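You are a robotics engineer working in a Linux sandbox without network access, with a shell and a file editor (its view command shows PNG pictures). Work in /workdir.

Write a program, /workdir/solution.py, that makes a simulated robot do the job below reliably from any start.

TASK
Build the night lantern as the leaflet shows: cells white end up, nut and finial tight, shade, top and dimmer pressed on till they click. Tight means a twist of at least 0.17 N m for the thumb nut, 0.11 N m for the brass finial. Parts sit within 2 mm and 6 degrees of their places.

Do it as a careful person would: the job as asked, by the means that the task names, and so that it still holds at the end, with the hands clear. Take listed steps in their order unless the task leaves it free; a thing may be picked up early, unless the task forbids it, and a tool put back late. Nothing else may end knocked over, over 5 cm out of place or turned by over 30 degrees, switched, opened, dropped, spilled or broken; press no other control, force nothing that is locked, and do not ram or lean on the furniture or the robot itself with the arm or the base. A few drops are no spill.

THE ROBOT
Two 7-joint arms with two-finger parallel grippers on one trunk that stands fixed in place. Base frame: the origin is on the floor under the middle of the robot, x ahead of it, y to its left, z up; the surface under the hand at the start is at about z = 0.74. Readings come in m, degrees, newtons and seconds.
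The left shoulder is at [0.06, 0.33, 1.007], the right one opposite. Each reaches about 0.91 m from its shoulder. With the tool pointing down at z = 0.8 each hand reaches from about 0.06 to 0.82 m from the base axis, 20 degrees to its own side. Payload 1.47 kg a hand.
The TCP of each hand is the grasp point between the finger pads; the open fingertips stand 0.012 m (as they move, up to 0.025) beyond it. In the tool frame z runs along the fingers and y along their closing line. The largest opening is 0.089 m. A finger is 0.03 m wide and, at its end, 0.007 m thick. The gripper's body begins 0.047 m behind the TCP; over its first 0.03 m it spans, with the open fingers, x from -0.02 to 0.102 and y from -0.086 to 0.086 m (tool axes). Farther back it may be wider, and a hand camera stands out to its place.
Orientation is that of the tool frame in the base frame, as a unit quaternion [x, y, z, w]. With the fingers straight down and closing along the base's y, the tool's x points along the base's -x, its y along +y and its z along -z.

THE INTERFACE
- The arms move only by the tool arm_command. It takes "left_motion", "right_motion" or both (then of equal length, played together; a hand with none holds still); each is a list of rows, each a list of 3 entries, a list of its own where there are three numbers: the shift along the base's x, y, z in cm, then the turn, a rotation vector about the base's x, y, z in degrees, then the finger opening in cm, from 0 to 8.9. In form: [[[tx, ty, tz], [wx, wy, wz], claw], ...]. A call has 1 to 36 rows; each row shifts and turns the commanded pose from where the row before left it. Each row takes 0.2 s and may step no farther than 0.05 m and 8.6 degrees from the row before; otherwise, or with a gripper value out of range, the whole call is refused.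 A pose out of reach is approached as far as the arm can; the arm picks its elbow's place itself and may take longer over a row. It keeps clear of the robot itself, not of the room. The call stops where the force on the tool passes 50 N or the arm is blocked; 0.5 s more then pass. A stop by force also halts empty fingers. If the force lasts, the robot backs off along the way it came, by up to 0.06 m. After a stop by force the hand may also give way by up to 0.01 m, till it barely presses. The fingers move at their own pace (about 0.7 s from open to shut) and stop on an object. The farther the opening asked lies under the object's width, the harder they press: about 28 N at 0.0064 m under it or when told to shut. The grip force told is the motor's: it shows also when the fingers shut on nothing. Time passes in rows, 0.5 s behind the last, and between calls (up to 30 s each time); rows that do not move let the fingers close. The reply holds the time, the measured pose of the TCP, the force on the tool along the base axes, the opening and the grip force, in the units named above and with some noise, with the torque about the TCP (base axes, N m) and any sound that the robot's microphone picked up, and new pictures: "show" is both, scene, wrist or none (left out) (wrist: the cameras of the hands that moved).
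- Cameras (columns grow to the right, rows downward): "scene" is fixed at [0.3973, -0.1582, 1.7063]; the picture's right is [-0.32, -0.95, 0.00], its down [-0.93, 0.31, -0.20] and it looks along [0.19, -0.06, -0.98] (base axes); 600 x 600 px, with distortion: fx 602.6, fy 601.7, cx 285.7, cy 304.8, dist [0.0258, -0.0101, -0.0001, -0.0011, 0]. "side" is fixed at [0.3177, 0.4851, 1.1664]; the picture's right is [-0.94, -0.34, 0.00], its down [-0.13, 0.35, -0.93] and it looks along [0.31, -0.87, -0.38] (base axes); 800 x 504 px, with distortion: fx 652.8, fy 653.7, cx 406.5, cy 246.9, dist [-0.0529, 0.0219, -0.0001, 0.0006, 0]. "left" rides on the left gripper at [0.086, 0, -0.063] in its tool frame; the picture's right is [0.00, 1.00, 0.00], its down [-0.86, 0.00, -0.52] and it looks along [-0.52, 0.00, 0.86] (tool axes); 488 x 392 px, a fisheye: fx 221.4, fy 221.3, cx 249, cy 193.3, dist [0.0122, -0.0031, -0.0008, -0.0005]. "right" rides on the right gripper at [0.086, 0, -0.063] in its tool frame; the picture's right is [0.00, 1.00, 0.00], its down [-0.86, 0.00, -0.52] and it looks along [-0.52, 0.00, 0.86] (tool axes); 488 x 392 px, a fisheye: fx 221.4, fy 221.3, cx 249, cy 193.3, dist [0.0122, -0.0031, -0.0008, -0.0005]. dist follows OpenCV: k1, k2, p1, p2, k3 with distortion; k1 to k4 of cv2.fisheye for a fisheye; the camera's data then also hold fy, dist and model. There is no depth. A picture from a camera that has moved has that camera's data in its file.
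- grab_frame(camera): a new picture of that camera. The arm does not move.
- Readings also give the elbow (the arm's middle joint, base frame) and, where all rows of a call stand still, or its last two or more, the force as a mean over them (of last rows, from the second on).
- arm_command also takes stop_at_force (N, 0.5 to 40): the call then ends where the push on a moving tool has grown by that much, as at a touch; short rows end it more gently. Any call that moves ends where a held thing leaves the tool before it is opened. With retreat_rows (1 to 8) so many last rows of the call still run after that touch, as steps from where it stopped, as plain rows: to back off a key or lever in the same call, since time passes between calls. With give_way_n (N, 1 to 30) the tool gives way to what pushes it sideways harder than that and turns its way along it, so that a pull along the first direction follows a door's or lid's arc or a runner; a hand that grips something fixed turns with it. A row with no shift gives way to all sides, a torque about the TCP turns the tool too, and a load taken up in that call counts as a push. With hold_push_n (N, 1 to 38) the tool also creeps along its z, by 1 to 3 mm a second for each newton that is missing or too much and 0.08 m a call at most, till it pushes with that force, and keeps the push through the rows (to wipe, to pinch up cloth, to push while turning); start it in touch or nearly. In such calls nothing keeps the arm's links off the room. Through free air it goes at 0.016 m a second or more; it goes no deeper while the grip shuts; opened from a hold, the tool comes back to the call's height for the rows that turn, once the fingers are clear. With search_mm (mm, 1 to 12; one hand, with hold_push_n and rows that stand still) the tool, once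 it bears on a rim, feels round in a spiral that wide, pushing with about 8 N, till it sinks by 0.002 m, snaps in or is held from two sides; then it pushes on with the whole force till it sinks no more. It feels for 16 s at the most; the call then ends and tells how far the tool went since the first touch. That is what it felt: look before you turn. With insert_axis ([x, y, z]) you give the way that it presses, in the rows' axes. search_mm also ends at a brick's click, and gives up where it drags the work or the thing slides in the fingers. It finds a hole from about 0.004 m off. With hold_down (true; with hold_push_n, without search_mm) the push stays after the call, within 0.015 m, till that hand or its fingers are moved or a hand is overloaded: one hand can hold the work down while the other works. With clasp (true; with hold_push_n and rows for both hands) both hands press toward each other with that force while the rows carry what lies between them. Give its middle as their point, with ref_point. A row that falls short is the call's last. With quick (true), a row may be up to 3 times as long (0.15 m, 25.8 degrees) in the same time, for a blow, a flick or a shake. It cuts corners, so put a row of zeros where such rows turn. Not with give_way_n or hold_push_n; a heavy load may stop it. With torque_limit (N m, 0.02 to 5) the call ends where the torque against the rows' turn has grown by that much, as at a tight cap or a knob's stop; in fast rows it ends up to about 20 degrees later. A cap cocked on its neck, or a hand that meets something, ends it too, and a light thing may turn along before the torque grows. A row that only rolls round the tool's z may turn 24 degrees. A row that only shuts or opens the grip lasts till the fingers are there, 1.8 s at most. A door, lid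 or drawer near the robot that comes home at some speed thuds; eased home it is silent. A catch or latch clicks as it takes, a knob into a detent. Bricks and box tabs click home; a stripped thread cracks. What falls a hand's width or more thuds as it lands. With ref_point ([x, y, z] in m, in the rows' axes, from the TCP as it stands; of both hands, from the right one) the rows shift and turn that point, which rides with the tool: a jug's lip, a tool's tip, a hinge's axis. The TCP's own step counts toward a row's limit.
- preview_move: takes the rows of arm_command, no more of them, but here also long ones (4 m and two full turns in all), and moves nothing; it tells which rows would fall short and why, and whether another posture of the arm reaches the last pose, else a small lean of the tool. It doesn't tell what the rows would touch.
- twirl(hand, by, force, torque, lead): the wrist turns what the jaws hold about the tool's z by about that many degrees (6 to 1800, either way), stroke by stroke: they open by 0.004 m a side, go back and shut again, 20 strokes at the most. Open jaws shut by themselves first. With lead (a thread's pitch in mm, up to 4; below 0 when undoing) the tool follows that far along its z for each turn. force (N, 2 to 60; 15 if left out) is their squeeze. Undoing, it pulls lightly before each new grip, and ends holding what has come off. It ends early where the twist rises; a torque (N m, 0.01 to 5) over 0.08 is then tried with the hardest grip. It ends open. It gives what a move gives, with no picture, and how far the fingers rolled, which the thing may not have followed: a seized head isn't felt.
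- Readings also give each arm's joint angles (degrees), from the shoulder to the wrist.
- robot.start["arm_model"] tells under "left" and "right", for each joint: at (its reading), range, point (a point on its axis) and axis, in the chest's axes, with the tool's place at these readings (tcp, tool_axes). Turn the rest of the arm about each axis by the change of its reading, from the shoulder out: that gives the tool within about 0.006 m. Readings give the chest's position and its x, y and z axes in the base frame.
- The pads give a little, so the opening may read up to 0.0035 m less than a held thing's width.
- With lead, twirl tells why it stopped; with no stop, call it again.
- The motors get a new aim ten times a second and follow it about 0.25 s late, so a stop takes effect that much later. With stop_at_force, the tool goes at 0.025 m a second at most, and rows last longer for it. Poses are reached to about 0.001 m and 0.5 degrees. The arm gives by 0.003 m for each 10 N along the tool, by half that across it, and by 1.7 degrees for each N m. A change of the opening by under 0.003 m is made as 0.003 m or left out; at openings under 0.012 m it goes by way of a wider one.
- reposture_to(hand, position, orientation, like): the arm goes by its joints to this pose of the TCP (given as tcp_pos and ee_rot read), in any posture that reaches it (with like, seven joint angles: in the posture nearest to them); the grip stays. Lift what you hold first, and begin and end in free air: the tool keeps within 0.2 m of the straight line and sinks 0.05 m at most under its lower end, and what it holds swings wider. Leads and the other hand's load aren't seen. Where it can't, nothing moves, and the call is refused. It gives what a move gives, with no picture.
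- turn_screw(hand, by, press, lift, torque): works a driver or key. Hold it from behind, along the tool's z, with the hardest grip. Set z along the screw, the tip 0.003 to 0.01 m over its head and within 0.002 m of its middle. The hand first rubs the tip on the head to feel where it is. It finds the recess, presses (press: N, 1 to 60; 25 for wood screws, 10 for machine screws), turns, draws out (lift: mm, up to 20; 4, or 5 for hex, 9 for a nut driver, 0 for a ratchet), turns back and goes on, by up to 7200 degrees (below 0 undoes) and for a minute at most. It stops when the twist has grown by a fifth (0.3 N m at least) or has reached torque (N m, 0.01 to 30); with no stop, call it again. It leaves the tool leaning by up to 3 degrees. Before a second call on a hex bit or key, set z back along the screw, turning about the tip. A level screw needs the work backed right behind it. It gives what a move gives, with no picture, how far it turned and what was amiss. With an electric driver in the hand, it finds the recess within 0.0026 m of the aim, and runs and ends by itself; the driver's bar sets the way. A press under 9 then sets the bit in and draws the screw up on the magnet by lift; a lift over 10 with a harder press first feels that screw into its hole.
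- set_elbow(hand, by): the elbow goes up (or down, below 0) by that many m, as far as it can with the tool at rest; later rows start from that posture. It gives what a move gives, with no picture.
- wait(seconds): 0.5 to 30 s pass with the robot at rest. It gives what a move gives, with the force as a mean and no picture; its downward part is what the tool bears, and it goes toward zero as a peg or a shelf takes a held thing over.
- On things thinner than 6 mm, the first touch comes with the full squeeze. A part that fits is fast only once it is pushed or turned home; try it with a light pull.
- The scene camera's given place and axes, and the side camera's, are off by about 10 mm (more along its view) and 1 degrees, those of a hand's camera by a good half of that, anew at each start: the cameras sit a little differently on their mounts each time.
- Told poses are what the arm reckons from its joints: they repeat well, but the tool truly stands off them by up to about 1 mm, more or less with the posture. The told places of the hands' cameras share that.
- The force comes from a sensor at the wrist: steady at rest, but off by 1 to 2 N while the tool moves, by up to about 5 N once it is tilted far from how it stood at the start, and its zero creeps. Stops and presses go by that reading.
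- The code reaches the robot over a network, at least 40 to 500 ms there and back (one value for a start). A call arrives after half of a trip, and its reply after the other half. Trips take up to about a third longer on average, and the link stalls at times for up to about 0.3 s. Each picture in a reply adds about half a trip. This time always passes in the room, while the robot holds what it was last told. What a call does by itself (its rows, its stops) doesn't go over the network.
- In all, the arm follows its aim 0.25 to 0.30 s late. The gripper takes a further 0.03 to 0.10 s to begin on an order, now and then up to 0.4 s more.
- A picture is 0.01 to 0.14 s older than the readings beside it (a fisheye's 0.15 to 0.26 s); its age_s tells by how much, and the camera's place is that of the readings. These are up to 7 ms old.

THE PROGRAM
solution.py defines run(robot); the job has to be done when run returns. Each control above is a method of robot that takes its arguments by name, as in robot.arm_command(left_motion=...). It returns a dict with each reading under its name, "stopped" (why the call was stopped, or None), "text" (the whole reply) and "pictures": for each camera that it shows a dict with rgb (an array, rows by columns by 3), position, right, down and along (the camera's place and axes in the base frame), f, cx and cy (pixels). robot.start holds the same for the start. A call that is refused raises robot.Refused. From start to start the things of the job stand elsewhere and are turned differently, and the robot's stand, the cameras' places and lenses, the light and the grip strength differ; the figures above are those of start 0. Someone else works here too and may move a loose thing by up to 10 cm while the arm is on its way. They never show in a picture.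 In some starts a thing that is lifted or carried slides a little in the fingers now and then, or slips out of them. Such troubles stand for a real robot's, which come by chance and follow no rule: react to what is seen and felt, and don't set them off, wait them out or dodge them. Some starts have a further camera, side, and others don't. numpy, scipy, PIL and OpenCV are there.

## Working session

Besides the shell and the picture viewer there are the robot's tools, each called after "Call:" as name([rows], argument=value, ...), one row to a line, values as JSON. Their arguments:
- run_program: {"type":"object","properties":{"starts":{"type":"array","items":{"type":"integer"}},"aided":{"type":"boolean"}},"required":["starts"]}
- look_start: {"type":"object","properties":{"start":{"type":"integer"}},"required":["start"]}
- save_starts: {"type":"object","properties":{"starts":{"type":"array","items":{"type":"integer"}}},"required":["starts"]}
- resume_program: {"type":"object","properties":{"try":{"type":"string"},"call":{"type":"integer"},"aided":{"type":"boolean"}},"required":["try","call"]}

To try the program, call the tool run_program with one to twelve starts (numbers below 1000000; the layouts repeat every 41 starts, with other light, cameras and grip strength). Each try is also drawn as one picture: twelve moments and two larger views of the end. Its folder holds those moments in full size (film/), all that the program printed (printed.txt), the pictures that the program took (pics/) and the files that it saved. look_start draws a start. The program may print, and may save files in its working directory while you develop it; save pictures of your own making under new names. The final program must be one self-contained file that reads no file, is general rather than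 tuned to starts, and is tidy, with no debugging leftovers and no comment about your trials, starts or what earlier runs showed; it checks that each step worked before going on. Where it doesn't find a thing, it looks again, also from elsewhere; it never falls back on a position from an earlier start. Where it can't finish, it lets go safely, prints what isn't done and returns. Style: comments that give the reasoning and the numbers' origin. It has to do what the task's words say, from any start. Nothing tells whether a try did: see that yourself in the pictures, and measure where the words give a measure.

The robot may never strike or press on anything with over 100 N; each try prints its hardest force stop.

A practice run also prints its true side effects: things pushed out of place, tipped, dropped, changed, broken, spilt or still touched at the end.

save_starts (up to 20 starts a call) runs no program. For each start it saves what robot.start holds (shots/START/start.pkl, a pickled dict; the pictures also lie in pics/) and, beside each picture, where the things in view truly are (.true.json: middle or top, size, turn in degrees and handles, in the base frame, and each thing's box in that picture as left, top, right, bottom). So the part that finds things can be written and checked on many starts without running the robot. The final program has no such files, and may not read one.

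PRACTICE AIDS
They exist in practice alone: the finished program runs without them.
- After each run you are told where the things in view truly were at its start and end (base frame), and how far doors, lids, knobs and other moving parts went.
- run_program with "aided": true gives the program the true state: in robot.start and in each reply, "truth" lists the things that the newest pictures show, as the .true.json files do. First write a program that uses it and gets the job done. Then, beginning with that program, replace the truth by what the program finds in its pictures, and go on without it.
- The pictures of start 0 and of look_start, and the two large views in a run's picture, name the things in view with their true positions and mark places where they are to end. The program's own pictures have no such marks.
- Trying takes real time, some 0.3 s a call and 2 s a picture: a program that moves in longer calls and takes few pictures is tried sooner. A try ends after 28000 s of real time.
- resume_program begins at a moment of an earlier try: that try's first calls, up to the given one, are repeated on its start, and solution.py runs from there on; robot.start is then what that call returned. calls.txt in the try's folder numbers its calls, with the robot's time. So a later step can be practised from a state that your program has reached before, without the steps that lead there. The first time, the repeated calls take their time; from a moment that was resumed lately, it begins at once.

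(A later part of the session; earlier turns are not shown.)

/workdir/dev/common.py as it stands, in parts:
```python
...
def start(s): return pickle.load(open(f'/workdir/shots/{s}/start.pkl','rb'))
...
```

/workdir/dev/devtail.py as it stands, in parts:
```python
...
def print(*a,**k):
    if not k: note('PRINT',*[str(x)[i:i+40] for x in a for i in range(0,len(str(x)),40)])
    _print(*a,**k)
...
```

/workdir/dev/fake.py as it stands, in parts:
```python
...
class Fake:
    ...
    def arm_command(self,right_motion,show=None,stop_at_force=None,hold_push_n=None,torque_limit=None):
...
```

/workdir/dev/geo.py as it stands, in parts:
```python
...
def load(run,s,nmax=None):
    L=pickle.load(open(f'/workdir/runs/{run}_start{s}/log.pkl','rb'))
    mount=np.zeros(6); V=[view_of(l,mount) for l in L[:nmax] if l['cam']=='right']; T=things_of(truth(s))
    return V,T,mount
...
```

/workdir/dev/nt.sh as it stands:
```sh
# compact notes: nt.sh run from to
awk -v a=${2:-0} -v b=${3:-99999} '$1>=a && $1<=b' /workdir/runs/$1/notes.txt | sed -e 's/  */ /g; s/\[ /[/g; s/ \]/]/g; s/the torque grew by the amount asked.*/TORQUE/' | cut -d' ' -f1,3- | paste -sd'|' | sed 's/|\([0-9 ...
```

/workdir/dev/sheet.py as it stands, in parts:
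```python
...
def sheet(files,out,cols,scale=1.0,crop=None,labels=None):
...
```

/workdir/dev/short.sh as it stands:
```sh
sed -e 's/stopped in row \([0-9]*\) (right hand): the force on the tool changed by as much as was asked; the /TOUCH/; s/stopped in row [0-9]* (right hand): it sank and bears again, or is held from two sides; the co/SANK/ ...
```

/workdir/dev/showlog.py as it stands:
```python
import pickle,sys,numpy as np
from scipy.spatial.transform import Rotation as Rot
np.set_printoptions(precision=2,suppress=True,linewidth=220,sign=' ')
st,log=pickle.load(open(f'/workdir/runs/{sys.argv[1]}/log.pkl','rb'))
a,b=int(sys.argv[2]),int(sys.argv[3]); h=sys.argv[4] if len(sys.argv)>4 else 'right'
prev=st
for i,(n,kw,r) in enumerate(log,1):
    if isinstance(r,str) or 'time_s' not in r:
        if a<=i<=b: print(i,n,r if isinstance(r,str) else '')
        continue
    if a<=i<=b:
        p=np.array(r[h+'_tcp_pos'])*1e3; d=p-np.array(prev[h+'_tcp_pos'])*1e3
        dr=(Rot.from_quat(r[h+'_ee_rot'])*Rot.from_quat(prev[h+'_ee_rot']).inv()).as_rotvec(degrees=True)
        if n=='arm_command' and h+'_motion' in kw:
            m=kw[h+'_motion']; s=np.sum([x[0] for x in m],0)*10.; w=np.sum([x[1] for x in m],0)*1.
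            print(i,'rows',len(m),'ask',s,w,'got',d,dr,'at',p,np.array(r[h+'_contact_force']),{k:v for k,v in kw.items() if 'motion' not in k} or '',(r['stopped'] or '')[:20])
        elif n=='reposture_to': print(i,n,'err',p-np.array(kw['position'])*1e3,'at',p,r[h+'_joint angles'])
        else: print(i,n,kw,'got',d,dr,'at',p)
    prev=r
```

View /workdir/runs/017_start17/film.png

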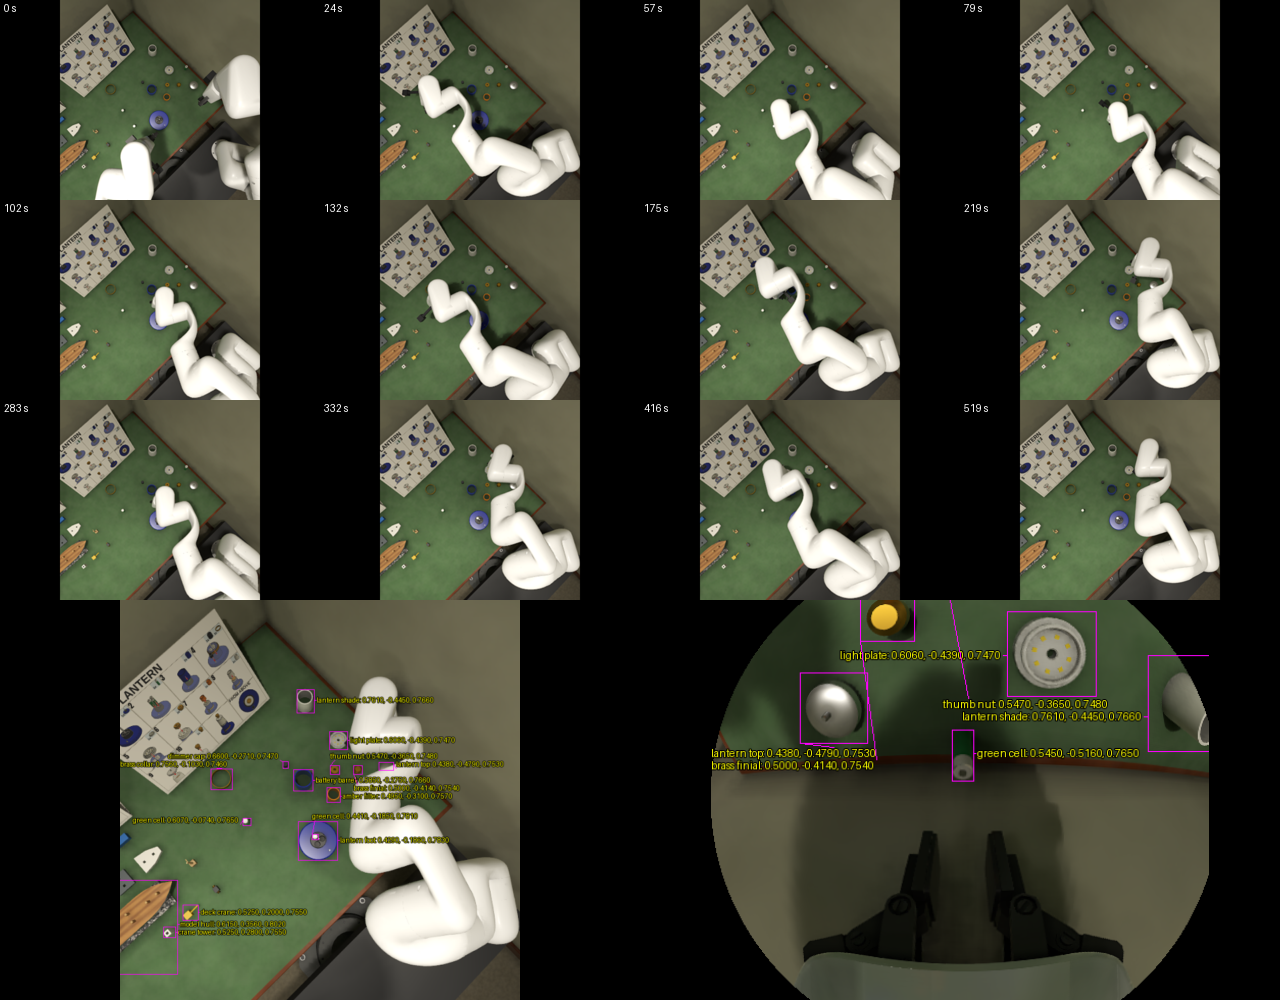

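```bash
cd /workdir; python3 dev/showlog.py 017_start6 38 62 | cut -c1-200; python3 - <<'E'
import sys; sys.path.insert(0,'dev')
from lib import *
st,log=pickle.load(open('runs/017_start6/log.pkl','rb'))
ims=[];lab=[]
for i,(n,kw,r) in enumerate(log,1):
    if 38<i<66 and not isinstance(r,str) and r.get('pictures'):
        im=r['pictures']['right']['rgb'][:,:,::-1]
        ims.append(((im/255.)**0.6*255).astype(np.uint8)); lab.append(str(i))
sheet(ims,'view/a.png',3,1.0,labels=lab)
E
```

```text
38 rows 1 ask [ 0.  0.  0.] [ 0.  0.  0.] got [ 0.  -0.1  0. ] [ 0.  0.  0.] at [ 550.7 -434.2  872.2] [ 0.4  0.  -8.7] {'show': 'wrist'} 
39 reposture_to err [ 0.03 -0.09 -0.5 ] at [ 630.3 -413.   860.2] [-146.7, -57.9, 114.8, 77.0, 41.2, 87.2, -45.3]
40 rows 2 ask [  0.   0. -70.] [ 0.  0.  0.] got [  0.3   0.1 -69.5] [ 0.01 -0.11  0.  ] at [ 630.6 -412.9  790.7] [ 0.2  0.1 -8.6] {'stop_at_force': 3} 
41 rows 14 ask [  0.   0. -20.] [ 0.  0.  0.] got [ 0.2 -0.1 -4.9] [ 0.  0.  0.] at [ 630.8 -413.   785.8] [ 0.6  0.5 -6.7] {'stop_at_force': 3} stopped in row 6 (ri
42 rows 1 ask [ 0.  0.  0.] [ 0.  0.  0.] got [ 0.   0.   0.2] [ 0.  0.  0.] at [ 630.8 -413.   786. ] [-0.2  0.1 -0.3]  
43 rows 2 ask [  0.     0.    54.29] [ 0.  0.  0.] got [-0.3  0.1 53.3] [-0.11  0.1   0.13] at [ 630.5 -412.9  839.3] [ 0.   0.2 -0.4]  
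44 reposture_to err [ 0.39  0.38  0.86] at [ 566.2 -419.5  878.6] [-123.8, -47.3, 99.0, 111.2, 51.1, 69.3, -43.5]
45 reposture_to err [ 0.11 -0.42 -0.4 ] at [ 560.3 -369.5  838.6] [-117.8, -49.6, 101.7, 115.6, 55.3, 65.1, -11.4]
46 rows 1 ask [ 0.  0.  0.] [ 0.  0.  0.] got [ 0.7  0.4  1.2] [ 0.    0.   -0.11] at [ 561.  -369.1  839.8] [ 0.  -0.1 -0.3] {'show': 'wrist'} 
47 reposture_to err [ 0.85 -0.05 -0.24] at [ 712.8 -393.6  850.5] [-150.2, -61.9, 116.2, 70.4, 53.9, 77.9, 153.5]
48 reposture_to err [ 0.53  0.28 -0.5 ] at [ 721.2 -411.8  838.5] [-154.3, -64.1, 117.6, 66.5, 54.4, 78.0, 149.6]
49 rows 1 ask [ 0.  0.  0.] [ 0.  0.  0.] got [ 0.1  0.3  0.4] [ 0.  0.  0.] at [ 721.3 -411.5  838.9] [ 0.2 -0.2 -0.1] {'show': 'wrist'} 
50 reposture_to err [ 0.55  0.38  0.1 ] at [ 709.7 -368.7  839.1] [-147.8, -60.4, 119.1, 73.3, 51.9, 74.7, 122.0]
51 rows 1 ask [ 0.  0.  0.] [ 0.  0.  0.] got [ 0.  -0.4 -0.3] [ 0.   -0.   -0.22] at [ 709.7 -369.1  838.8] [ 0.1 -0.1 -0.4] {'show': 'wrist'} 
52 rows 1 ask [ 0.  0.  0.] [ 0.  0.  0.] got [ 0.  0.  0.] [ 0.  0.  0.] at [ 709.7 -369.1  838.8] [ 0.   0.  -0.3]  
53 reposture_to err [-0.46  0.34  0.8 ] at [555.5 -92.  843. ] [-97.1, -52.2, 106.9, 103.9, 54.7, 68.2, 141.6]
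54 rows 1 ask [ 0.  0.  0.] [ 0.  0.  0.] got [ 0.5 -0.3 -0.3] [-0.03  0.11  0.  ] at [556.  -92.3 842.7] [ 0.3 -0.1 -0.4] {'show': 'wrist'} 
55 reposture_to err [ 0.23  0.06  0.13] at [ 475.3 -138.9  874.1] [-76.4, -47.0, 90.0, 123.8, 52.2, 67.7, 137.5]
56 rows 2 ask [  0.   0. -75.] [ 0.  0.  0.] got [  0.    0.  -74.7] [-0.06  0.22  0.  ] at [ 475.3 -138.9  799.4] [ 0.1  0.1 -0.4] {'stop_at_force': 4} 
57 rows 1 ask [ 0.  0.  0.] [ 0.  0.  0.] got [ 0.   0.1  0.2] [ 0.03 -0.11 -0.  ] at [ 475.3 -138.8  799.6] [-0.1  0.1 -0.1]  
58 rows 2 ask [  0.     0.    75.63] [ 0.  0.  0.] got [ 0.5 -0.8 75.1] [-0.14  0.08  0.  ] at [ 475.8 -139.6  874.7] [ 0.   0.  -0.4]  
59 reposture_to err [ 0.44 -0.18  0.1 ] at [ 709.4 -367.9  874.7] [-147.9, -58.5, 117.0, 70.9, 50.8, 78.9, 130.6]
60 rows 1 ask [ 0.  0.  0.] [ 0.  0.  0.] got [-0.1  0.1 -0.2] [ 0.  0.  0.] at [ 709.3 -367.8  874.5] [ 0.2  0.  -0.6] {'show': 'wrist'} 
61 reposture_to err [ 0.39 -0.41  0.32] at [ 667.4 -359.6  907.2] [-137.8, -51.0, 111.4, 83.8, 48.0, 77.6, -158.2]
62 reposture_to err [ 0.28  0.04  0.3 ] at [ 627.1 -393.9  906.9] [-132.3, -48.7, 105.2, 94.9, 48.6, 75.2, -148.0]
```

View /workdir/view/a.png

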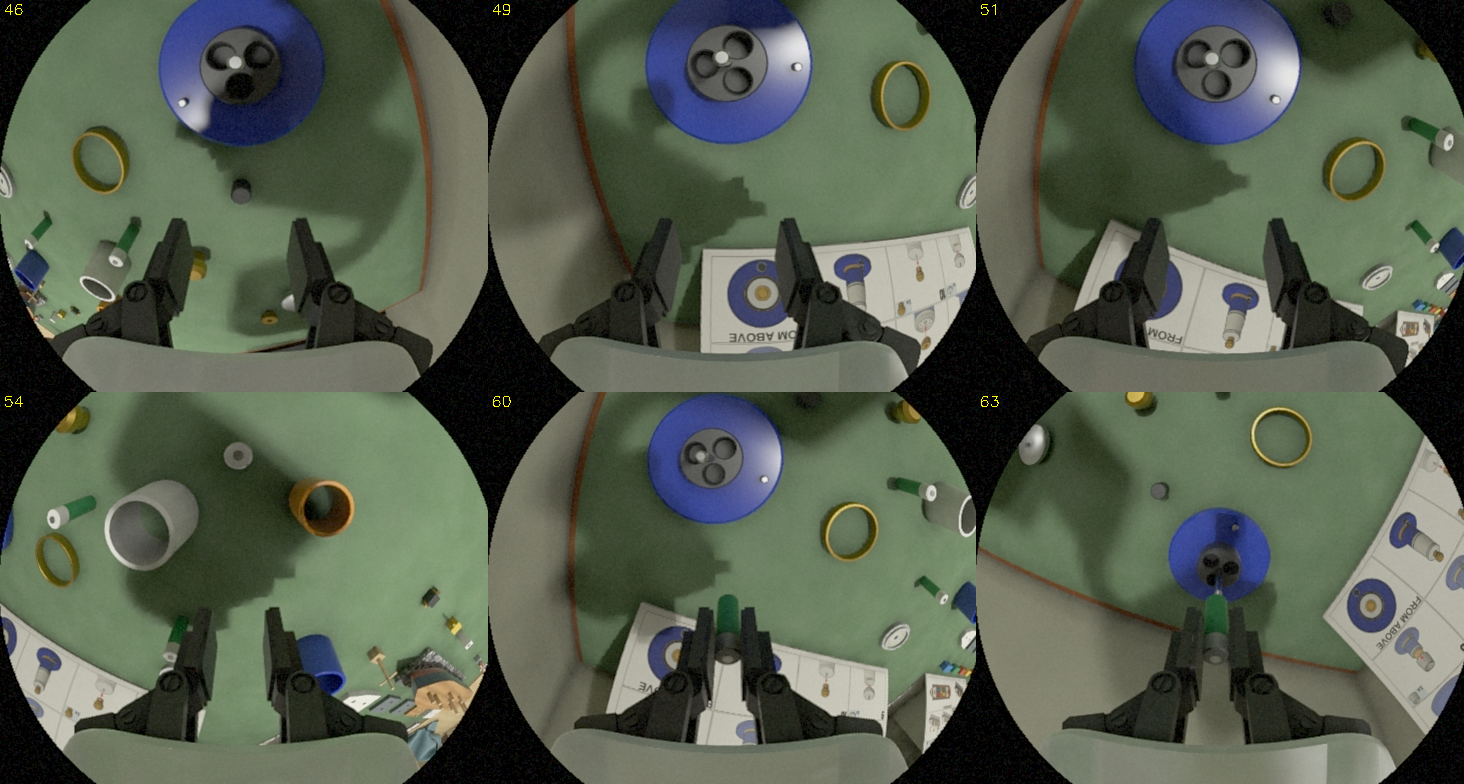

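```bash
cd /workdir; sh dev/nt.sh 017_start11 | grep -A0 "MOUNT dimmer" | cut -c1-1500; echo; sh dev/nt.sh 017_start2 | grep "MOUNT dimmer" | cut -c1-1500; cat /tmp/yaw.py; ls runs/01[4567]*/log.pkl; ls runs/017_start2
```

```text
102 MOUNT dimmer|105 sight dimmer [0.29 0.] 0.28|109 grip dimmer -60 0 16.7|114 sight foot [-0.12 0.12] 0.34|117 in hand 0.5 [0.13, 0.12]|120 peck 0 0 [0.6 0.08 0.19] [0.2 -0.4 3.5]|124 peck 0.8 0 [-1.2 -0.26 1.69] [-1.7 -0.5 4.4]|128 peck -0.8 0 [1. 0.08 -1.91] [1.1 0. 0.4]|132 peck 0 0.8 [-0.13 0.83 1.] [1. -1.6 3.6]|136 peck 0 -0.8 [0.51 -0.65 0.71] [2.5 0.5 3.1]|140 peck 1.3 0.7 [-1.73 0.26 1.62] [-1.9 -0.8 4.2]|144 peck -1.3 -0.7 [1.01 -0.25 -4.29] [-0.2 -0.3 0.1]|145 press 12 1.32 [-4.4 -0.3 11.3] False|146 press 18 0.02 [-7.4 -0.6 16.9] True|149 inspect dimmer 1.71 0.27 0.38

115 MOUNT dimmer|118 sight dimmer [1.47 -0.36] 0.15|120 sight dimmer [2.53 0.31] 0.38|123 grip dimmer 45 0 16.7|127 sight foot [-0.62 0.22] 0.31|130 in hand -0.48 [0.13, 0.12]|133 peck 0 0 [0.77 -0.3 -0.47] [0. -0.9 3.]|137 peck 0.8 0 [-0.93 -0.1 0.63] [1.2 -0.8 3.6]|141 peck -0.8 0 [0.72 -0.07 -0.36] [-1.3 -0.5 3.4]|145 peck 0 0.8 [-0.07 1.49 1.24] [-2. 0.2 4.]|149 peck 0 -0.8 [0.15 -0.81 -3.89] [1.2 0.2 0.3]|150 press 12 0.94 [-2.4 0.2 12.5] False|151 press 18 -0.16 [-6.3 0.6 17.7] True|154 inspect dimmer 3.89 0.15 0.42
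import sys; sys.path.insert(0,'/workdir/dev')
from lib import *
M=pickle.load(open('/workdir/dev/mounts.pkl','rb'))
PLAIN=Shape(SHAPES['foot'].solids[0])
def scan(foot,views):
    angles=np.arange(0,360,1.0); total=np.zeros(len(angles))
    spots=foot.position+np.array([about_z(a)@PIN for a in angles])*MM+UP*0.021
    for v in views:
        seen=v.shows(spots,[Thing('foot',foot.position,shape=PLAIN)])
        rgb=v.sample(v.colours,v.pixels(spots)); r=rgb[:,0]/(rgb.sum(1)+15)
        total+=seen*np.roll(seen,16)*np.roll(seen,-16)*(r-np.maximum(np.roll(r,16),np.roll(r,-16)))
    return angles,total
for run in ['/workdir/runs/010_start16','/workdir/runs/010_start18','/workdir/runs/010_start11']+SURVEYS:
    s,st,views,mount=load_views(run,12); T=things_of(truth(s)); foot=[t for t in T if t.name=='foot'][0]; true=bearing(foot.rotation[:,0])
    if s in M: mount+=M[s]
    else:
        for slack in(0.02,0.008,0,0): calibrate(views,T,slack)
        views=views[8:11]
    a,t=scan(foot,views); k=t.argmax(); second=t[np.abs(wrap(a-a[k]))>14].max()
    foot.rotation=about_z(a[k]); refine(foot,views,ON_TABLE_TURNING)
    print(s,round(wrap(a[k]-true),1),round(t[k],2),round(second,2),round(wrap(bearing(foot.rotation[:,0])-true),1))
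runs/014_start17/log.pkl
runs/014_start2/log.pkl
runs/014_start6/log.pkl
runs/014_start8/log.pkl
runs/015_start13/log.pkl
runs/015_start14/log.pkl
runs/015_start20/log.pkl
runs/015_start24/log.pkl
runs/015_start25/log.pkl
runs/015_start27/log.pkl
runs/015_start28/log.pkl
runs/016_start11/log.pkl
runs/016_start16/log.pkl
runs/017_start11/log.pkl
runs/017_start17/log.pkl
runs/017_start2/log.pkl
runs/017_start6/log.pkl
calls.txt
film
film.png
log.pkl
notes.txt
pics
printed.txt
solution.py
tags.pkl
```

```bash
cd /workdir; python3 dev/showlog.py 017_start11 117 149 | cut -c1-220;  python3 dev/showlog.py 017_start2 130 154 | cut -c1-220; python3 - <<'E'
import sys; sys.path.insert(0,'dev')
from lib import *
ims=[];lab=[]
for run,ii in (('017_start11',(114,117,149)),('017_start2',(127,130,154))):
    st,log=pickle.load(open(f'runs/{run}/log.pkl','rb'))
    for i in ii:
        im=log[i-1][2]['pictures']['right']['rgb'][:,:,::-1]
        ims.append(((im/255.)**0.6*255).astype(np.uint8)); lab.append(str(i))
sheet(ims,'view/a.png',3,1.0,labels=lab)
E
```

```text
117 rows 1 ask [ 0.  0.  0.] [ 0.  0.  0.] got [-0.5  0.3  0.1] [ 0.  0.  0.] at [ 556.  -117.7  857.6] [-0.3 -0.5  0.4] {'show': 'wrist'} 
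118 rows 2 ask [ -0.12  -0.03 -61.53] [ 0.  0.  0.] got [  0.1  -0.5 -62.2] [ 0.  0.  0.] at [ 556.1 -118.2  795.4] [ 0.  -0.4  0. ] {'stop_at_force': 3} 
119 rows 10 ask [ 0.  0. -9.] [ 0.  0.  0.] got [ 0.7  0.4 -3.7] [ 0.  0.  0.] at [ 556.8 -117.8  791.7] [ 0.  -0.3  0.3] {'stop_at_force': 2.5} stopped in row 7 (ri
120 rows 3 ask [ 0.  0.  0.] [ 0.  0.  0.] got [-0.3  0.   0.2] [ 0.01 -0.11  0.  ] at [ 556.5 -117.8  791.9] [ 0.2 -0.4  3.5] {'hold_push_n': 3} 
121 rows 1 ask [ 0.    0.    2.81] [ 0.  0.  0.] got [-0.6  0.4  0.9] [-0.01  0.11 -0.  ] at [ 555.9 -117.4  792.8] [ 0.4 -0.4  0.5]  
122 rows 1 ask [-1.38 -0.26  0.  ] [ 0.  0.  0.] got [-1.7 -0.7  0.6] [ 0.11  0.01 -0.  ] at [ 554.2 -118.1  793.4] [ 0.  -1.   1.6]  
123 rows 9 ask [ 0.  0. -8.] [ 0.  0.  0.] got [ 0.2 -0.2  0. ] [-0.11 -0.01  0.  ] at [ 554.4 -118.3  793.4] [ 0.  -0.1  0.4] {'stop_at_force': 2.5} stopped in row 3 (ri
124 rows 3 ask [ 0.  0.  0.] [ 0.  0.  0.] got [ 0.3  0.1  0. ] [ 0.13 -0.1   0.  ] at [ 554.7 -118.2  793.4] [-1.7 -0.5  4.4] {'hold_push_n': 3} 
125 rows 1 ask [ 0.    0.    1.31] [ 0.  0.  0.] got [ 0.  0.  0.] [-0.13  0.1   0.  ] at [ 554.7 -118.2  793.4] [-0.3 -0.3  0.8]  
126 rows 1 ask [ 1.98  0.44  0.  ] [ 0.  0.  0.] got [ 1.3  0.  -0.3] [ 0.  0.  0.] at [ 556.  -118.2  793.1] [-0.3 -0.6  0.2]  
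127 rows 9 ask [ 0.  0. -8.] [ 0.  0.  0.] got [ 0.6  0.6 -1.3] [ 0.  0.  0.] at [ 556.6 -117.6  791.8] [ 0.4 -0.2  0.5] {'stop_at_force': 2.5} stopped in row 4 (ri
128 rows 3 ask [ 0.  0.  0.] [ 0.  0.  0.] got [ 0.3 -0.2 -2. ] [ 0.01 -0.11  0.  ] at [ 556.9 -117.8  789.8] [ 1.1  0.   0.4] {'hold_push_n': 3} 
129 rows 1 ask [ 0.    0.    4.91] [ 0.  0.  0.] got [-0.1  0.   4.4] [-0.01  0.11 -0.  ] at [ 556.8 -117.8  794.2] [-0.5 -0.4  0.1]  
130 rows 1 ask [-1.18  0.7  -0.  ] [ 0.  0.  0.] got [-1.6  0.3  0.4] [ 0.11  0.01 -0.  ] at [ 555.2 -117.5  794.6] [-0.2 -0.2  0. ]  
131 rows 9 ask [ 0.  0. -8.] [ 0.  0.  0.] got [ 0.5  0.1 -1.9] [-0.11 -0.01  0.  ] at [ 555.7 -117.4  792.7] [ 0.5 -0.6  0.6] {'stop_at_force': 2.5} stopped in row 6 (ri
132 rows 3 ask [ 0.  0.  0.] [ 0.  0.  0.] got [ 0.   0.4  0. ] [-0.09 -0.24  0.  ] at [ 555.7 -117.   792.7] [ 1.  -1.6  3.6] {'hold_push_n': 3} 
133 rows 1 ask [ 0.  0.  2.] [ 0.  0.  0.] got [ 0.1  0.   0. ] [ 0.09  0.24 -0.  ] at [ 555.8 -117.   792.7] [ 0.3 -0.9  0.9]  
134 rows 1 ask [ 0.31 -1.61  0.  ] [ 0.  0.  0.] got [ 0.1 -1.3  0. ] [ 0.11  0.01 -0.  ] at [ 555.9 -118.3  792.7] [ 0.   0.3  0.8]  
135 rows 9 ask [ 0.  0. -8.] [ 0.  0.  0.] got [ 0.6 -0.2 -0.4] [ 0.01 -0.11 -0.  ] at [ 556.5 -118.5  792.3] [ 1.6  1.3  0.7] {'stop_at_force': 2.5} stopped in row 4 (ri
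136 rows 3 ask [ 0.  0.  0.] [ 0.  0.  0.] got [-0.2 -0.1  0.1] [ 0.03 -0.23  0.  ] at [ 556.3 -118.6  792.4] [ 2.5  0.5  3.1] {'hold_push_n': 3} 
137 rows 1 ask [ 0.    0.    2.29] [ 0.  0.  0.] got [ 0.  0.  0.] [ 0.  0.  0.] at [ 556.3 -118.6  792.4] [ 0.7  0.2  0.6]  
138 rows 1 ask [-1.94  1.04 -0.01] [ 0.  0.  0.] got [-1.9  0.6  0.7] [-0.1  -0.13 -0.  ] at [ 554.4 -118.   793.1] [ 0.7 -0.9  2.3]  
139 rows 9 ask [ 0.  0. -8.] [ 0.  0.  0.] got [-0.8  0.4  0.2] [ 0.1   0.13  0.  ] at [ 553.6 -117.6  793.3] [-0.5 -0.3  0.9] {'stop_at_force': 2.5} stopped in row 2 (ri
140 rows 3 ask [ 0.  0.  0.] [ 0.  0.  0.] got [ 0.4 -0.1  0. ] [ 0.01 -0.11  0.  ] at [ 554.  -117.7  793.3] [-1.9 -0.8  4.2] {'hold_push_n': 3} 
141 rows 1 ask [ 0.    0.    1.38] [ 0.  0.  0.] got [-0.1  0.   0. ] [-0.01  0.11  0.  ] at [ 553.9 -117.7  793.3] [-0.7 -0.9  2.2]  
142 rows 1 ask [ 3.15 -0.66  0.01] [ 0.  0.  0.] got [ 2.5 -0.8 -1.1] [ 0.  0.  0.] at [ 556.4 -118.5  792.2] [-0.1 -0.3  0.6]  
143 rows 9 ask [ 0.  0. -8.] [ 0.  0.  0.] got [ 0.3  0.6 -0.8] [ 0.  0.  0.] at [ 556.7 -117.9  791.4] [ 0.8  0.3 -0.6] {'stop_at_force': 2.5} stopped in row 3 (ri
144 rows 3 ask [ 0.  0.  0.] [ 0.  0.  0.] got [ 0.1 -0.3 -4. ] [ 0.  0.  0.] at [ 556.8 -118.2  787.4] [-0.2 -0.3  0.1] {'hold_push_n': 3} 
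145 rows 6 ask [ 0.  0.  0.] [ 0.  0.  0.] got [ 0.9  0.2 -0.9] [ 0.13 -0.1   0.  ] at [ 557.7 -118.   786.5] [-4.4 -0.3 11.3] {'hold_push_n': 12} 
146 rows 6 ask [ 0.  0.  0.] [ 0.  0.  0.] got [-0.6  0.  -1.3] [-0.   -0.    0.11] at [ 557.1 -118.   785.2] [-7.4 -0.6 16.9] {'hold_push_n': 18} 
147 rows 1 ask [ 0.  0.  0.] [ 0.  0.  0.] got [ 0.  0.  0.] [ 0.  0.  0.] at [ 557.1 -118.   785.2] [ 0.1 -0.7  0.1]  
148 rows 2 ask [  0.     0.    67.68] [ 0.  0.  0.] got [-0.8 -0.2 58.4] [-0.25  0.2  -0.11] at [ 556.3 -118.2  843.6] [-0.2 -0.4  0. ]  
149 rows 1 ask [ 0.  0.  0.] [ 0.  0.  0.] got [ 0.3 -0.3 -0.3] [-0.13  0.1  -0.  ] at [ 556.6 -118.5  843.3] [-0.2 -0.6  0.1] {'show': 'wrist'} 
130 rows 1 ask [ 0.  0.  0.] [ 0.  0.  0.] got [ 0.3 -0.2 -0.1] [-0.11  0.    0.11] at [ 627.7 -231.5  857.1] [-0.5  0.   0.2] {'show': 'wrist'} 
131 rows 2 ask [ -0.45   0.02 -61.5 ] [ 0.  0.  0.] got [ -0.1  -0.2 -62.2] [ 0.    0.11  0.  ] at [ 627.6 -231.7  794.9] [-0.5 -0.1  0.4] {'stop_at_force': 3} 
132 rows 10 ask [ 0.  0. -9.] [ 0.  0.  0.] got [ 0.1 -0.2 -4. ] [ 0.  0.  0.] at [ 627.7 -231.9  790.9] [-0.8 -0.7  0.4] {'stop_at_force': 2.5} stopped in row 8 (ri
133 rows 3 ask [ 0.  0.  0.] [ 0.  0.  0.] got [ 0.  -0.1 -0.2] [-0.01 -0.34 -0.  ] at [ 627.7 -232.   790.7] [ 0.  -0.9  3. ] {'hold_push_n': 3} 
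134 rows 1 ask [ 0.    0.    3.47] [ 0.  0.  0.] got [-0.3  0.8  2.1] [ 0.01  0.23  0.  ] at [ 627.4 -231.2  792.8] [-0.3  0.   0.5]  
135 rows 1 ask [-1.57  0.34 -0.  ] [ 0.  0.  0.] got [-1.7 -0.2 -0.5] [ 0.  0.  0.] at [ 625.7 -231.4  792.3] [-0.4  0.   0.3]  
136 rows 9 ask [ 0.  0. -8.] [ 0.  0.  0.] got [ 0.8 -0.6 -0.8] [ 0.  0.  0.] at [ 626.5 -232.   791.5] [ 0.2  0.   0.8] {'stop_at_force': 2.5} stopped in row 4 (ri
137 rows 3 ask [ 0.  0.  0.] [ 0.  0.  0.] got [-0.5  0.2  0.3] [-0.01 -0.23 -0.  ] at [ 626.  -231.8  791.8] [ 1.2 -0.8  3.6] {'hold_push_n': 3} 
138 rows 1 ask [ 0.    0.    2.37] [ 0.  0.  0.] got [ 0.  0.  0.] [-0.11  0.   -0.  ] at [ 626.  -231.8  791.8] [ 0.3 -0.3  1. ]  
139 rows 1 ask [ 1.73  0.07  0.  ] [ 0.  0.  0.] got [ 1.1  0.9  0.2] [ 0.11 -0.    0.  ] at [ 627.1 -230.9  792. ] [-1.  -0.1  1.3]  
140 rows 9 ask [ 0.  0. -8.] [ 0.  0.  0.] got [ 0.2 -0.5 -0.8] [ 0.  0.  0.] at [ 627.3 -231.4  791.2] [-0.4 -0.3  0.5] {'stop_at_force': 2.5} stopped in row 4 (ri
141 rows 3 ask [ 0.  0.  0.] [ 0.  0.  0.] got [ 0.3 -0.3 -0.4] [-0.12 -0.11 -0.11] at [ 627.6 -231.7  790.8] [-1.3 -0.5  3.4] {'hold_push_n': 3} 
142 rows 1 ask [ 0.    0.    3.36] [ 0.  0.  0.] got [ 0.   0.6  1.5] [ 0.12  0.11  0.11] at [ 627.6 -231.1  792.3] [-0.5  0.1  0.3]  
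143 rows 1 ask [-0.69  0.87  0.  ] [ 0.  0.  0.] got [-1.2  1.   0.2] [ 0.  0.  0.] at [ 626.4 -230.1  792.5] [-0.4  0.2  0.2]  
144 rows 9 ask [ 0.  0. -8.] [ 0.  0.  0.] got [ 0.2 -0.2 -0.1] [ 0.  0.  0.] at [ 626.6 -230.3  792.4] [-0.5  0.   0.5] {'stop_at_force': 2.5} stopped in row 3 (ri
145 rows 3 ask [ 0.  0.  0.] [ 0.  0.  0.] got [ 0.2  0.1  0. ] [-0.   -0.11 -0.  ] at [ 626.8 -230.2  792.4] [-2.   0.2  4. ] {'hold_push_n': 3} 
146 rows 1 ask [ 0.    0.    1.76] [ 0.  0.  0.] got [ 0.  -0.1  0. ] [ 0.    0.11  0.  ] at [ 626.8 -230.3  792.4] [-0.5  0.1  0.4]  
147 rows 1 ask [ 0.04 -2.29 -0.  ] [ 0.  0.  0.] got [-0.2 -2.1 -1. ] [ 0.  0.  0.] at [ 626.6 -232.4  791.4] [-0.5  0.   0.1]  
148 rows 9 ask [ 0.  0. -8.] [ 0.  0.  0.] got [ 0.7  0.3 -0.8] [-0.   -0.11 -0.  ] at [ 627.3 -232.1  790.6] [ 0.7 -0.1 -0.3] {'stop_at_force': 2.5} stopped in row 5 (ri
149 rows 3 ask [ 0.  0.  0.] [ 0.  0.  0.] got [-0.1 -0.4 -3.3] [ 0.01  0.34 -0.11] at [ 627.2 -232.5  787.3] [ 1.2  0.2  0.3] {'hold_push_n': 3} 
150 rows 6 ask [ 0.  0.  0.] [ 0.  0.  0.] got [ 0.6 -0.1 -1.7] [ 0.11 -0.35  0.11] at [ 627.8 -232.6  785.6] [-2.4  0.2 12.5] {'hold_push_n': 12} 
151 rows 6 ask [ 0.  0.  0.] [ 0.  0.  0.] got [-0.4 -0.1 -1.1] [ 0.    0.   -0.11] at [ 627.4 -232.7  784.5] [-6.3  0.6 17.7] {'hold_push_n': 18} 
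152 rows 1 ask [ 0.  0.  0.] [ 0.  0.  0.] got [-0.1 -0.1 -0.1] [ 0.  0.  0.] at [ 627.3 -232.8  784.4] [-0.5  0.1  0.2]  
153 rows 2 ask [  0.     0.    68.53] [ 0.  0.  0.] got [-1.   0.9 58.7] [-0.45  0.35  0.11] at [ 626.3 -231.9  843.1] [-0.3  0.3 -0.1]  
154 rows 1 ask [ 0.  0.  0.] [ 0.  0.  0.] got [ 0.3 -0.5  0.5] [ 0.   -0.   -0.11] at [ 626.6 -232.4  843.6] [-0.4  0.1  0.2] {'show': 'wrist'} 
```

View /workdir/view/a.png

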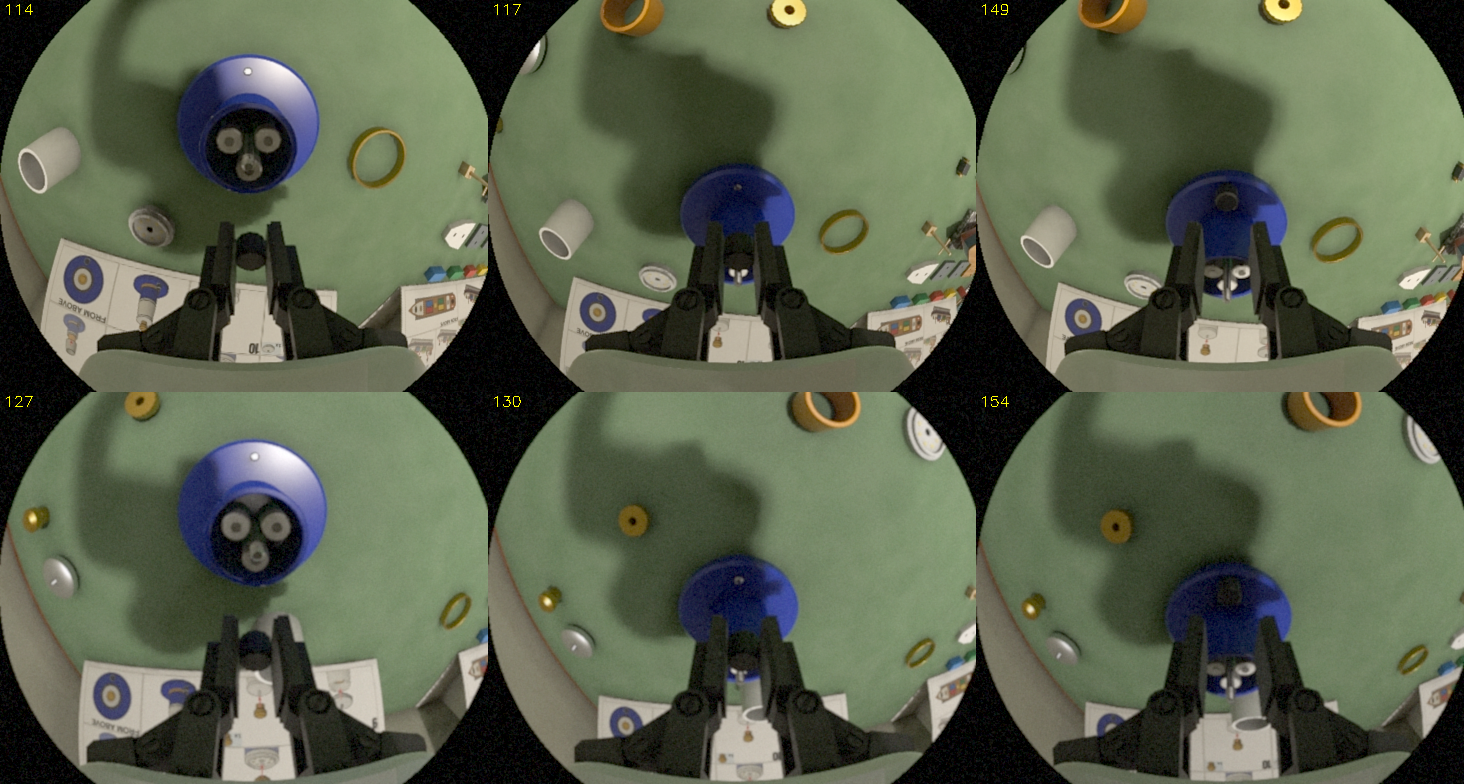

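```bash
cd /workdir; cat > solution.py <<'E'
import numpy as np
from scipy.spatial.transform import Rotation as R
np.set_printoptions(precision=2,suppress=True,linewidth=200)
def run(robot):
    last=[robot.start]
    hole=np.array([556.9,-118.1,0]); R0=R.from_quat(robot.start['right_ee_rot'])
    def pos(): return np.array(last[0]['right_tcp_pos'])*1e3
    def rows(d,n=1,w=np.zeros(3),**k):
        last[0]=r=robot.arm_command(right_motion=[[list(np.array(d)/10/n),list(w/n),0]]*n,**k); return r
    def rep(tag):
        r=last[0]; print('  ',tag,pos()-hole,np.array(r['right_contact_force']),(R.from_quat(r['right_ee_rot'])*R0.inv()).as_rotvec(degrees=True),r['time_s'],(r['stopped'] or '')[:150],[l[:200] for l in r['text'].split('\n') if 'felt' in l or 'search' in l or 'sound' in l or 'heard' in l])
    for name,k in (('give1',dict(hold_push_n=5,give_way_n=1)),('search',dict(hold_push_n=8,search_mm=3)),('push7',dict(hold_push_n=7))):
        for d in [(-1,0),(0,1.5),(1.5,0),(0,-1.5),(-2.2,0)]:
            print(name,d)
            rows([0,0,799-pos()[2]])
            w=(R0*R.from_quat(last[0]['right_ee_rot']).inv()).as_rotvec(degrees=True)
            rows(hole+[d[0],d[1],799]-pos(),w=w)
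            rows([0,0,-13],13,stop_at_force=2.5); rep('touch')
            if last[0]['stopped']:
                rows([0,0,0],6,**k); rep('after')
    rows([0,0,10])
E
```

```text
(no output)
```

Call:
resume_program(try="017_start11", call=118)

```text
start 11: the program ran to its end; ended at 315 s after 61 calls; force stops 0; side effects: lamp dimmer is still touched; picture: runs/018_start11/film.png
truly, at the start (base frame, m): lantern foot middle [0.603, -0.107, 0.783], turned -78.0 degrees; green cell middle [0.41, -0.057, 0.765], turned -20.0 degrees; green cell middle [0.479, -0.073, 0.765], turned -70.0 degrees; green cell middle [0.513, -0.118, 0.765], turned -83.0 degrees; battery barrel middle [0.411, 0.062, 0.766], turned -158.0 degrees; brass collar middle [0.603, 0.017, 0.746], turned -57.0 degrees; light plate middle [0.73, -0.19, 0.747], turned -130.0 degrees; amber filter middle [0.435, -0.222, 0.757], turned -150.0 degrees; thumb nut middle [0.417, -0.111, 0.748], turned -77.0 degrees; lantern shade middle [0.656, -0.303, 0.766], turned -160.0 degrees; lantern top middle [0.457, -0.35, 0.753], turned 153.0 degrees; brass finial middle [0.541, -0.43, 0.754], turned 79.0 degrees; dimmer cap middle [0.593, -0.205, 0.747], turned 164.0 degrees; foremast middle [0.575, 0.165, 0.771], turned -90.0 degrees; anchor winch middle [0.475, 0.165, 0.747], turned -90.0 degrees; deck crane middle [0.475, 0.25, 0.755], turned -90.0 degrees
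truly, at the end (base frame, m): lantern foot middle [0.602, -0.107, 0.783], turned -77.0 degrees; green cell middle [0.614, -0.104, 0.781], turned 142.0 degrees; green cell middle [0.594, -0.098, 0.781], turned 49.0 degrees; green cell middle [0.599, -0.119, 0.781], turned 35.0 degrees; battery barrel middle [0.602, -0.108, 0.782], turned -157.0 degrees; brass collar middle [0.603, 0.017, 0.746], turned -57.0 degrees; light plate middle [0.73, -0.19, 0.747], turned -130.0 degrees; amber filter middle [0.435, -0.222, 0.757], turned -150.0 degrees; thumb nut middle [0.417, -0.111, 0.748], turned -77.0 degrees; lantern shade middle [0.656, -0.303, 0.766], turned -160.0 degrees; lantern top middle [0.457, -0.35, 0.753], turned 153.0 degrees; brass finial middle [0.541, -0.43, 0.754], turned 79.0 degrees; dimmer cap middle [0.558, -0.117, 0.775], turned 55.0 degrees; foremast middle [0.575, 0.165, 0.771], turned -90.0 degrees; anchor winch middle [0.475, 0.165, 0.747], turned -90.0 degrees; lantern leaflet middle [0.898, -0.143, 0.873], turned -91.0 degrees
ommanded pose is now the measured one []
search (0, -1.5)
   touch [  0.9  -1.3 794.1] [-0.4 -0.3  0.5] [0.1  0.13 0.23] 265.9 stopped in row 8 (right hand): the force on the tool changed by as much as was asked; the commanded pose now lies on the row's line, as far along as t []
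   after [ -0.5  -0.1 788. ] [-0.7  0.   2.7] [-0.2  -0.25  0.23] 269.5 stopped in row 6 (right hand): it sank and bears again, or is held from two sides; the commanded pose is now the measured one []
search (-2.2, 0)
   touch [ -0.9   0.  788.1] [-0.6 -0.5  0.6] [-0.2  -0.25  0.23] 274.4 stopped in row 13 (right hand): the force on the tool changed by as much as was asked; the commanded pose now lies on the row's line, as far along as  []
   after [  0.4   0.9 788.5] [3.1 1.2 0.9] [-0.33 -0.15 -0.57] 284.9 stopped in row 6 (right hand): it sank and bears again, or is held from two sides; the commanded pose is now the measured one []
push7 (-1, 0)
   touch [ -0.3   0.7 787.9] [ 0.2 -0.4  0.3] [0. 0. 0.] 289.9 stopped in row 13 (right hand): the force on the tool changed by as much as was asked; the commanded pose now lies on the row's line, as far along as  []
   after [  0.2   0.5 787.7] [-1.9 -0.1  7.3] [ 0.15 -0.33  0.11] 291.6  []
push7 (0, 1.5)
   touch [ -0.3   1.6 793.3] [-0.2 -0.7 -0.1] [ 0.01 -0.11  0.  ] 295.5 stopped in row 8 (right hand): the force on the tool changed by as much as was asked; the commanded pose now lies on the row's line, as far along as t []
   after [  0.4   0.9 792.7] [-2.2 -1.8  7.3] [ 0.03 -0.23  0.  ] 297.3  []
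push7 (1.5, 0)
   touch [  1.8   0.3 793.8] [-0.5 -0.4  0.2] [ 0.01 -0.11  0.11] 301.2 stopped in row 8 (right hand): the force on the tool changed by as much as was asked; the commanded pose now lies on the row's line, as far along as t []
   after [  2.    0.4 793.5] [-3.3 -0.7  5.8] [ 0.13 -0.1   0.11] 303.0  []
push7 (0, -1.5)
   touch [ -0.7  -1.6 794.2] [-0.2 -0.2  1. ] [ 0.13 -0.1   0.11] 306.7 stopped in row 8 (right hand): the force on the tool changed by as much as was asked; the commanded pose now lies on the row's line, as far along as t []
   after [  0.2  -0.2 787.7] [-3.4  1.8  7.8] [ 0.25 -0.2   0.11] 308.5  []
push7 (-2.2, 0)
   touch [ -1.8   0.4 794.4] [ 0.1 -0.1  0. ] [ 0.01 -0.11  0.11] 312.0 stopped in row 7 (right hand): the force on the tool changed by as much as was asked; the commanded pose now lies on the row's line, as far along as t []
   after [ -0.5  -0.3 789.9] [ 3.8 -1.1  1.5] [ 0.01 -0.11  0.  ] 313.8  []
```

```bash
cd /workdir; cut -c1-130 runs/018_start11/printed.txt | sed 's/stopped in row [0-9]* (right hand)://'
```

```text
give1 (-1, 0)
   touch [ -0.2   0.3 791.9] [ 0.  -0.2  0.7] [0. 0. 0.] 210.8  the force on the tool changed by as
   after [  0.3   0.5 786.6] [-0.1 -0.2  3.3] [0. 0. 0.] 212.6  []
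give1 (0, 1.5)
   touch [  0.5   1.4 792.5] [ 0.  -0.5  0.4] [0. 0. 0.] 216.8  the force on the tool changed by as
   after [ -0.1   0.6 788.8] [ 2.5 -0.7  0.4] [ 0.01 -0.11  0.  ] 218.6  []
give1 (1.5, 0)
   touch [  2.    0.3 793. ] [-0.4 -0.2  0.5] [ 0.38 -0.3   0.  ] 222.7  the force on the tool chang
   after [  0.6   0.3 790.2] [-1.7 -1.2  0.6] [ 0.38 -0.3   0.  ] 224.5  []
give1 (0, -1.5)
   touch [  0.4  -1.  792.3] [-0.6  0.   0.6] [0.   0.   0.11] 228.5  the force on the tool changed 
   after [  0.3  -1.  792.3] [-1.   0.7  5.4] [ 0.25 -0.2   0.11] 230.3  []
give1 (-2.2, 0)
   touch [ -1.9  -0.1 793.1] [ 0.4 -0.5  0.2] [ 0.25 -0.2   0.  ] 234.2  the force on the tool chang
   after [ -0.6   0.2 791.7] [ 1.5 -1.   4.7] [ 0.16 -0.44  0.  ] 236.0  []
search (-1, 0)
   touch [ -0.4   0.5 791.6] [ 0.4 -0.1  0.6] [-0.1  -0.13  0.  ] 240.1  the force on the tool chang
   after [ -0.1   0.5 786.8] [-0.3 -0.4  0.5] [-0.28  0.43 -0.23] 247.8  it sank and bears again, or
search (0, 1.5)
   touch [  0.3   1.5 792.7] [-0.2 -0.5  0.1] [ 0.1   0.13 -0.34] 251.7  the force on the tool chang
   after [ -0.5   0.3 786.8] [-0.6 -0.7  1.7] [-0.23 -0.03  0.  ] 254.6  it sank and bears again, or
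search (1.5, 0)
   touch [  1.3   0.2 792.8] [-0.2 -0.4  0.4] [-0.23 -0.03  0.  ] 258.4  the force on the tool chang
   after [ -0.4  -0.4 786.6] [-0.1 -0.5  1.3] [ 0.48 -0.18  0.23] 262.1  it sank and bears again, or
search (0, -1.5)
   touch [  0.9  -1.3 794.1] [-0.4 -0.3  0.5] [0.1  0.13 0.23] 265.9  the force on the tool changed 
   after [ -0.5  -0.1 788. ] [-0.7  0.   2.7] [-0.2  -0.25  0.23] 269.5  it sank and bears again, or
search (-2.2, 0)
   touch [ -0.9   0.  788.1] [-0.6 -0.5  0.6] [-0.2  -0.25  0.23] 274.4  the force on the tool chan
   after [  0.4   0.9 788.5] [3.1 1.2 0.9] [-0.33 -0.15 -0.57] 284.9  it sank and bears again, or is
push7 (-1, 0)
   touch [ -0.3   0.7 787.9] [ 0.2 -0.4  0.3] [0. 0. 0.] 289.9  the force on the tool changed by as
   after [  0.2   0.5 787.7] [-1.9 -0.1  7.3] [ 0.15 -0.33  0.11] 291.6  []
push7 (0, 1.5)
   touch [ -0.3   1.6 793.3] [-0.2 -0.7 -0.1] [ 0.01 -0.11  0.  ] 295.5  the force on the tool chang
   after [  0.4   0.9 792.7] [-2.2 -1.8  7.3] [ 0.03 -0.23  0.  ] 297.3  []
push7 (1.5, 0)
   touch [  1.8   0.3 793.8] [-0.5 -0.4  0.2] [ 0.01 -0.11  0.11] 301.2  the force on the tool chang
   after [  2.    0.4 793.5] [-3.3 -0.7  5.8] [ 0.13 -0.1   0.11] 303.0  []
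push7 (0, -1.5)
   touch [ -0.7  -1.6 794.2] [-0.2 -0.2  1. ] [ 0.13 -0.1   0.11] 306.7  the force on the tool chang
   after [  0.2  -0.2 787.7] [-3.4  1.8  7.8] [ 0.25 -0.2   0.11] 308.5  []
push7 (-2.2, 0)
   touch [ -1.8   0.4 794.4] [ 0.1 -0.1  0. ] [ 0.01 -0.11  0.11] 312.0  the force on the tool chang
   after [ -0.5  -0.3 789.9] [ 3.8 -1.1  1.5] [ 0.01 -0.11  0.  ] 313.8  []
```

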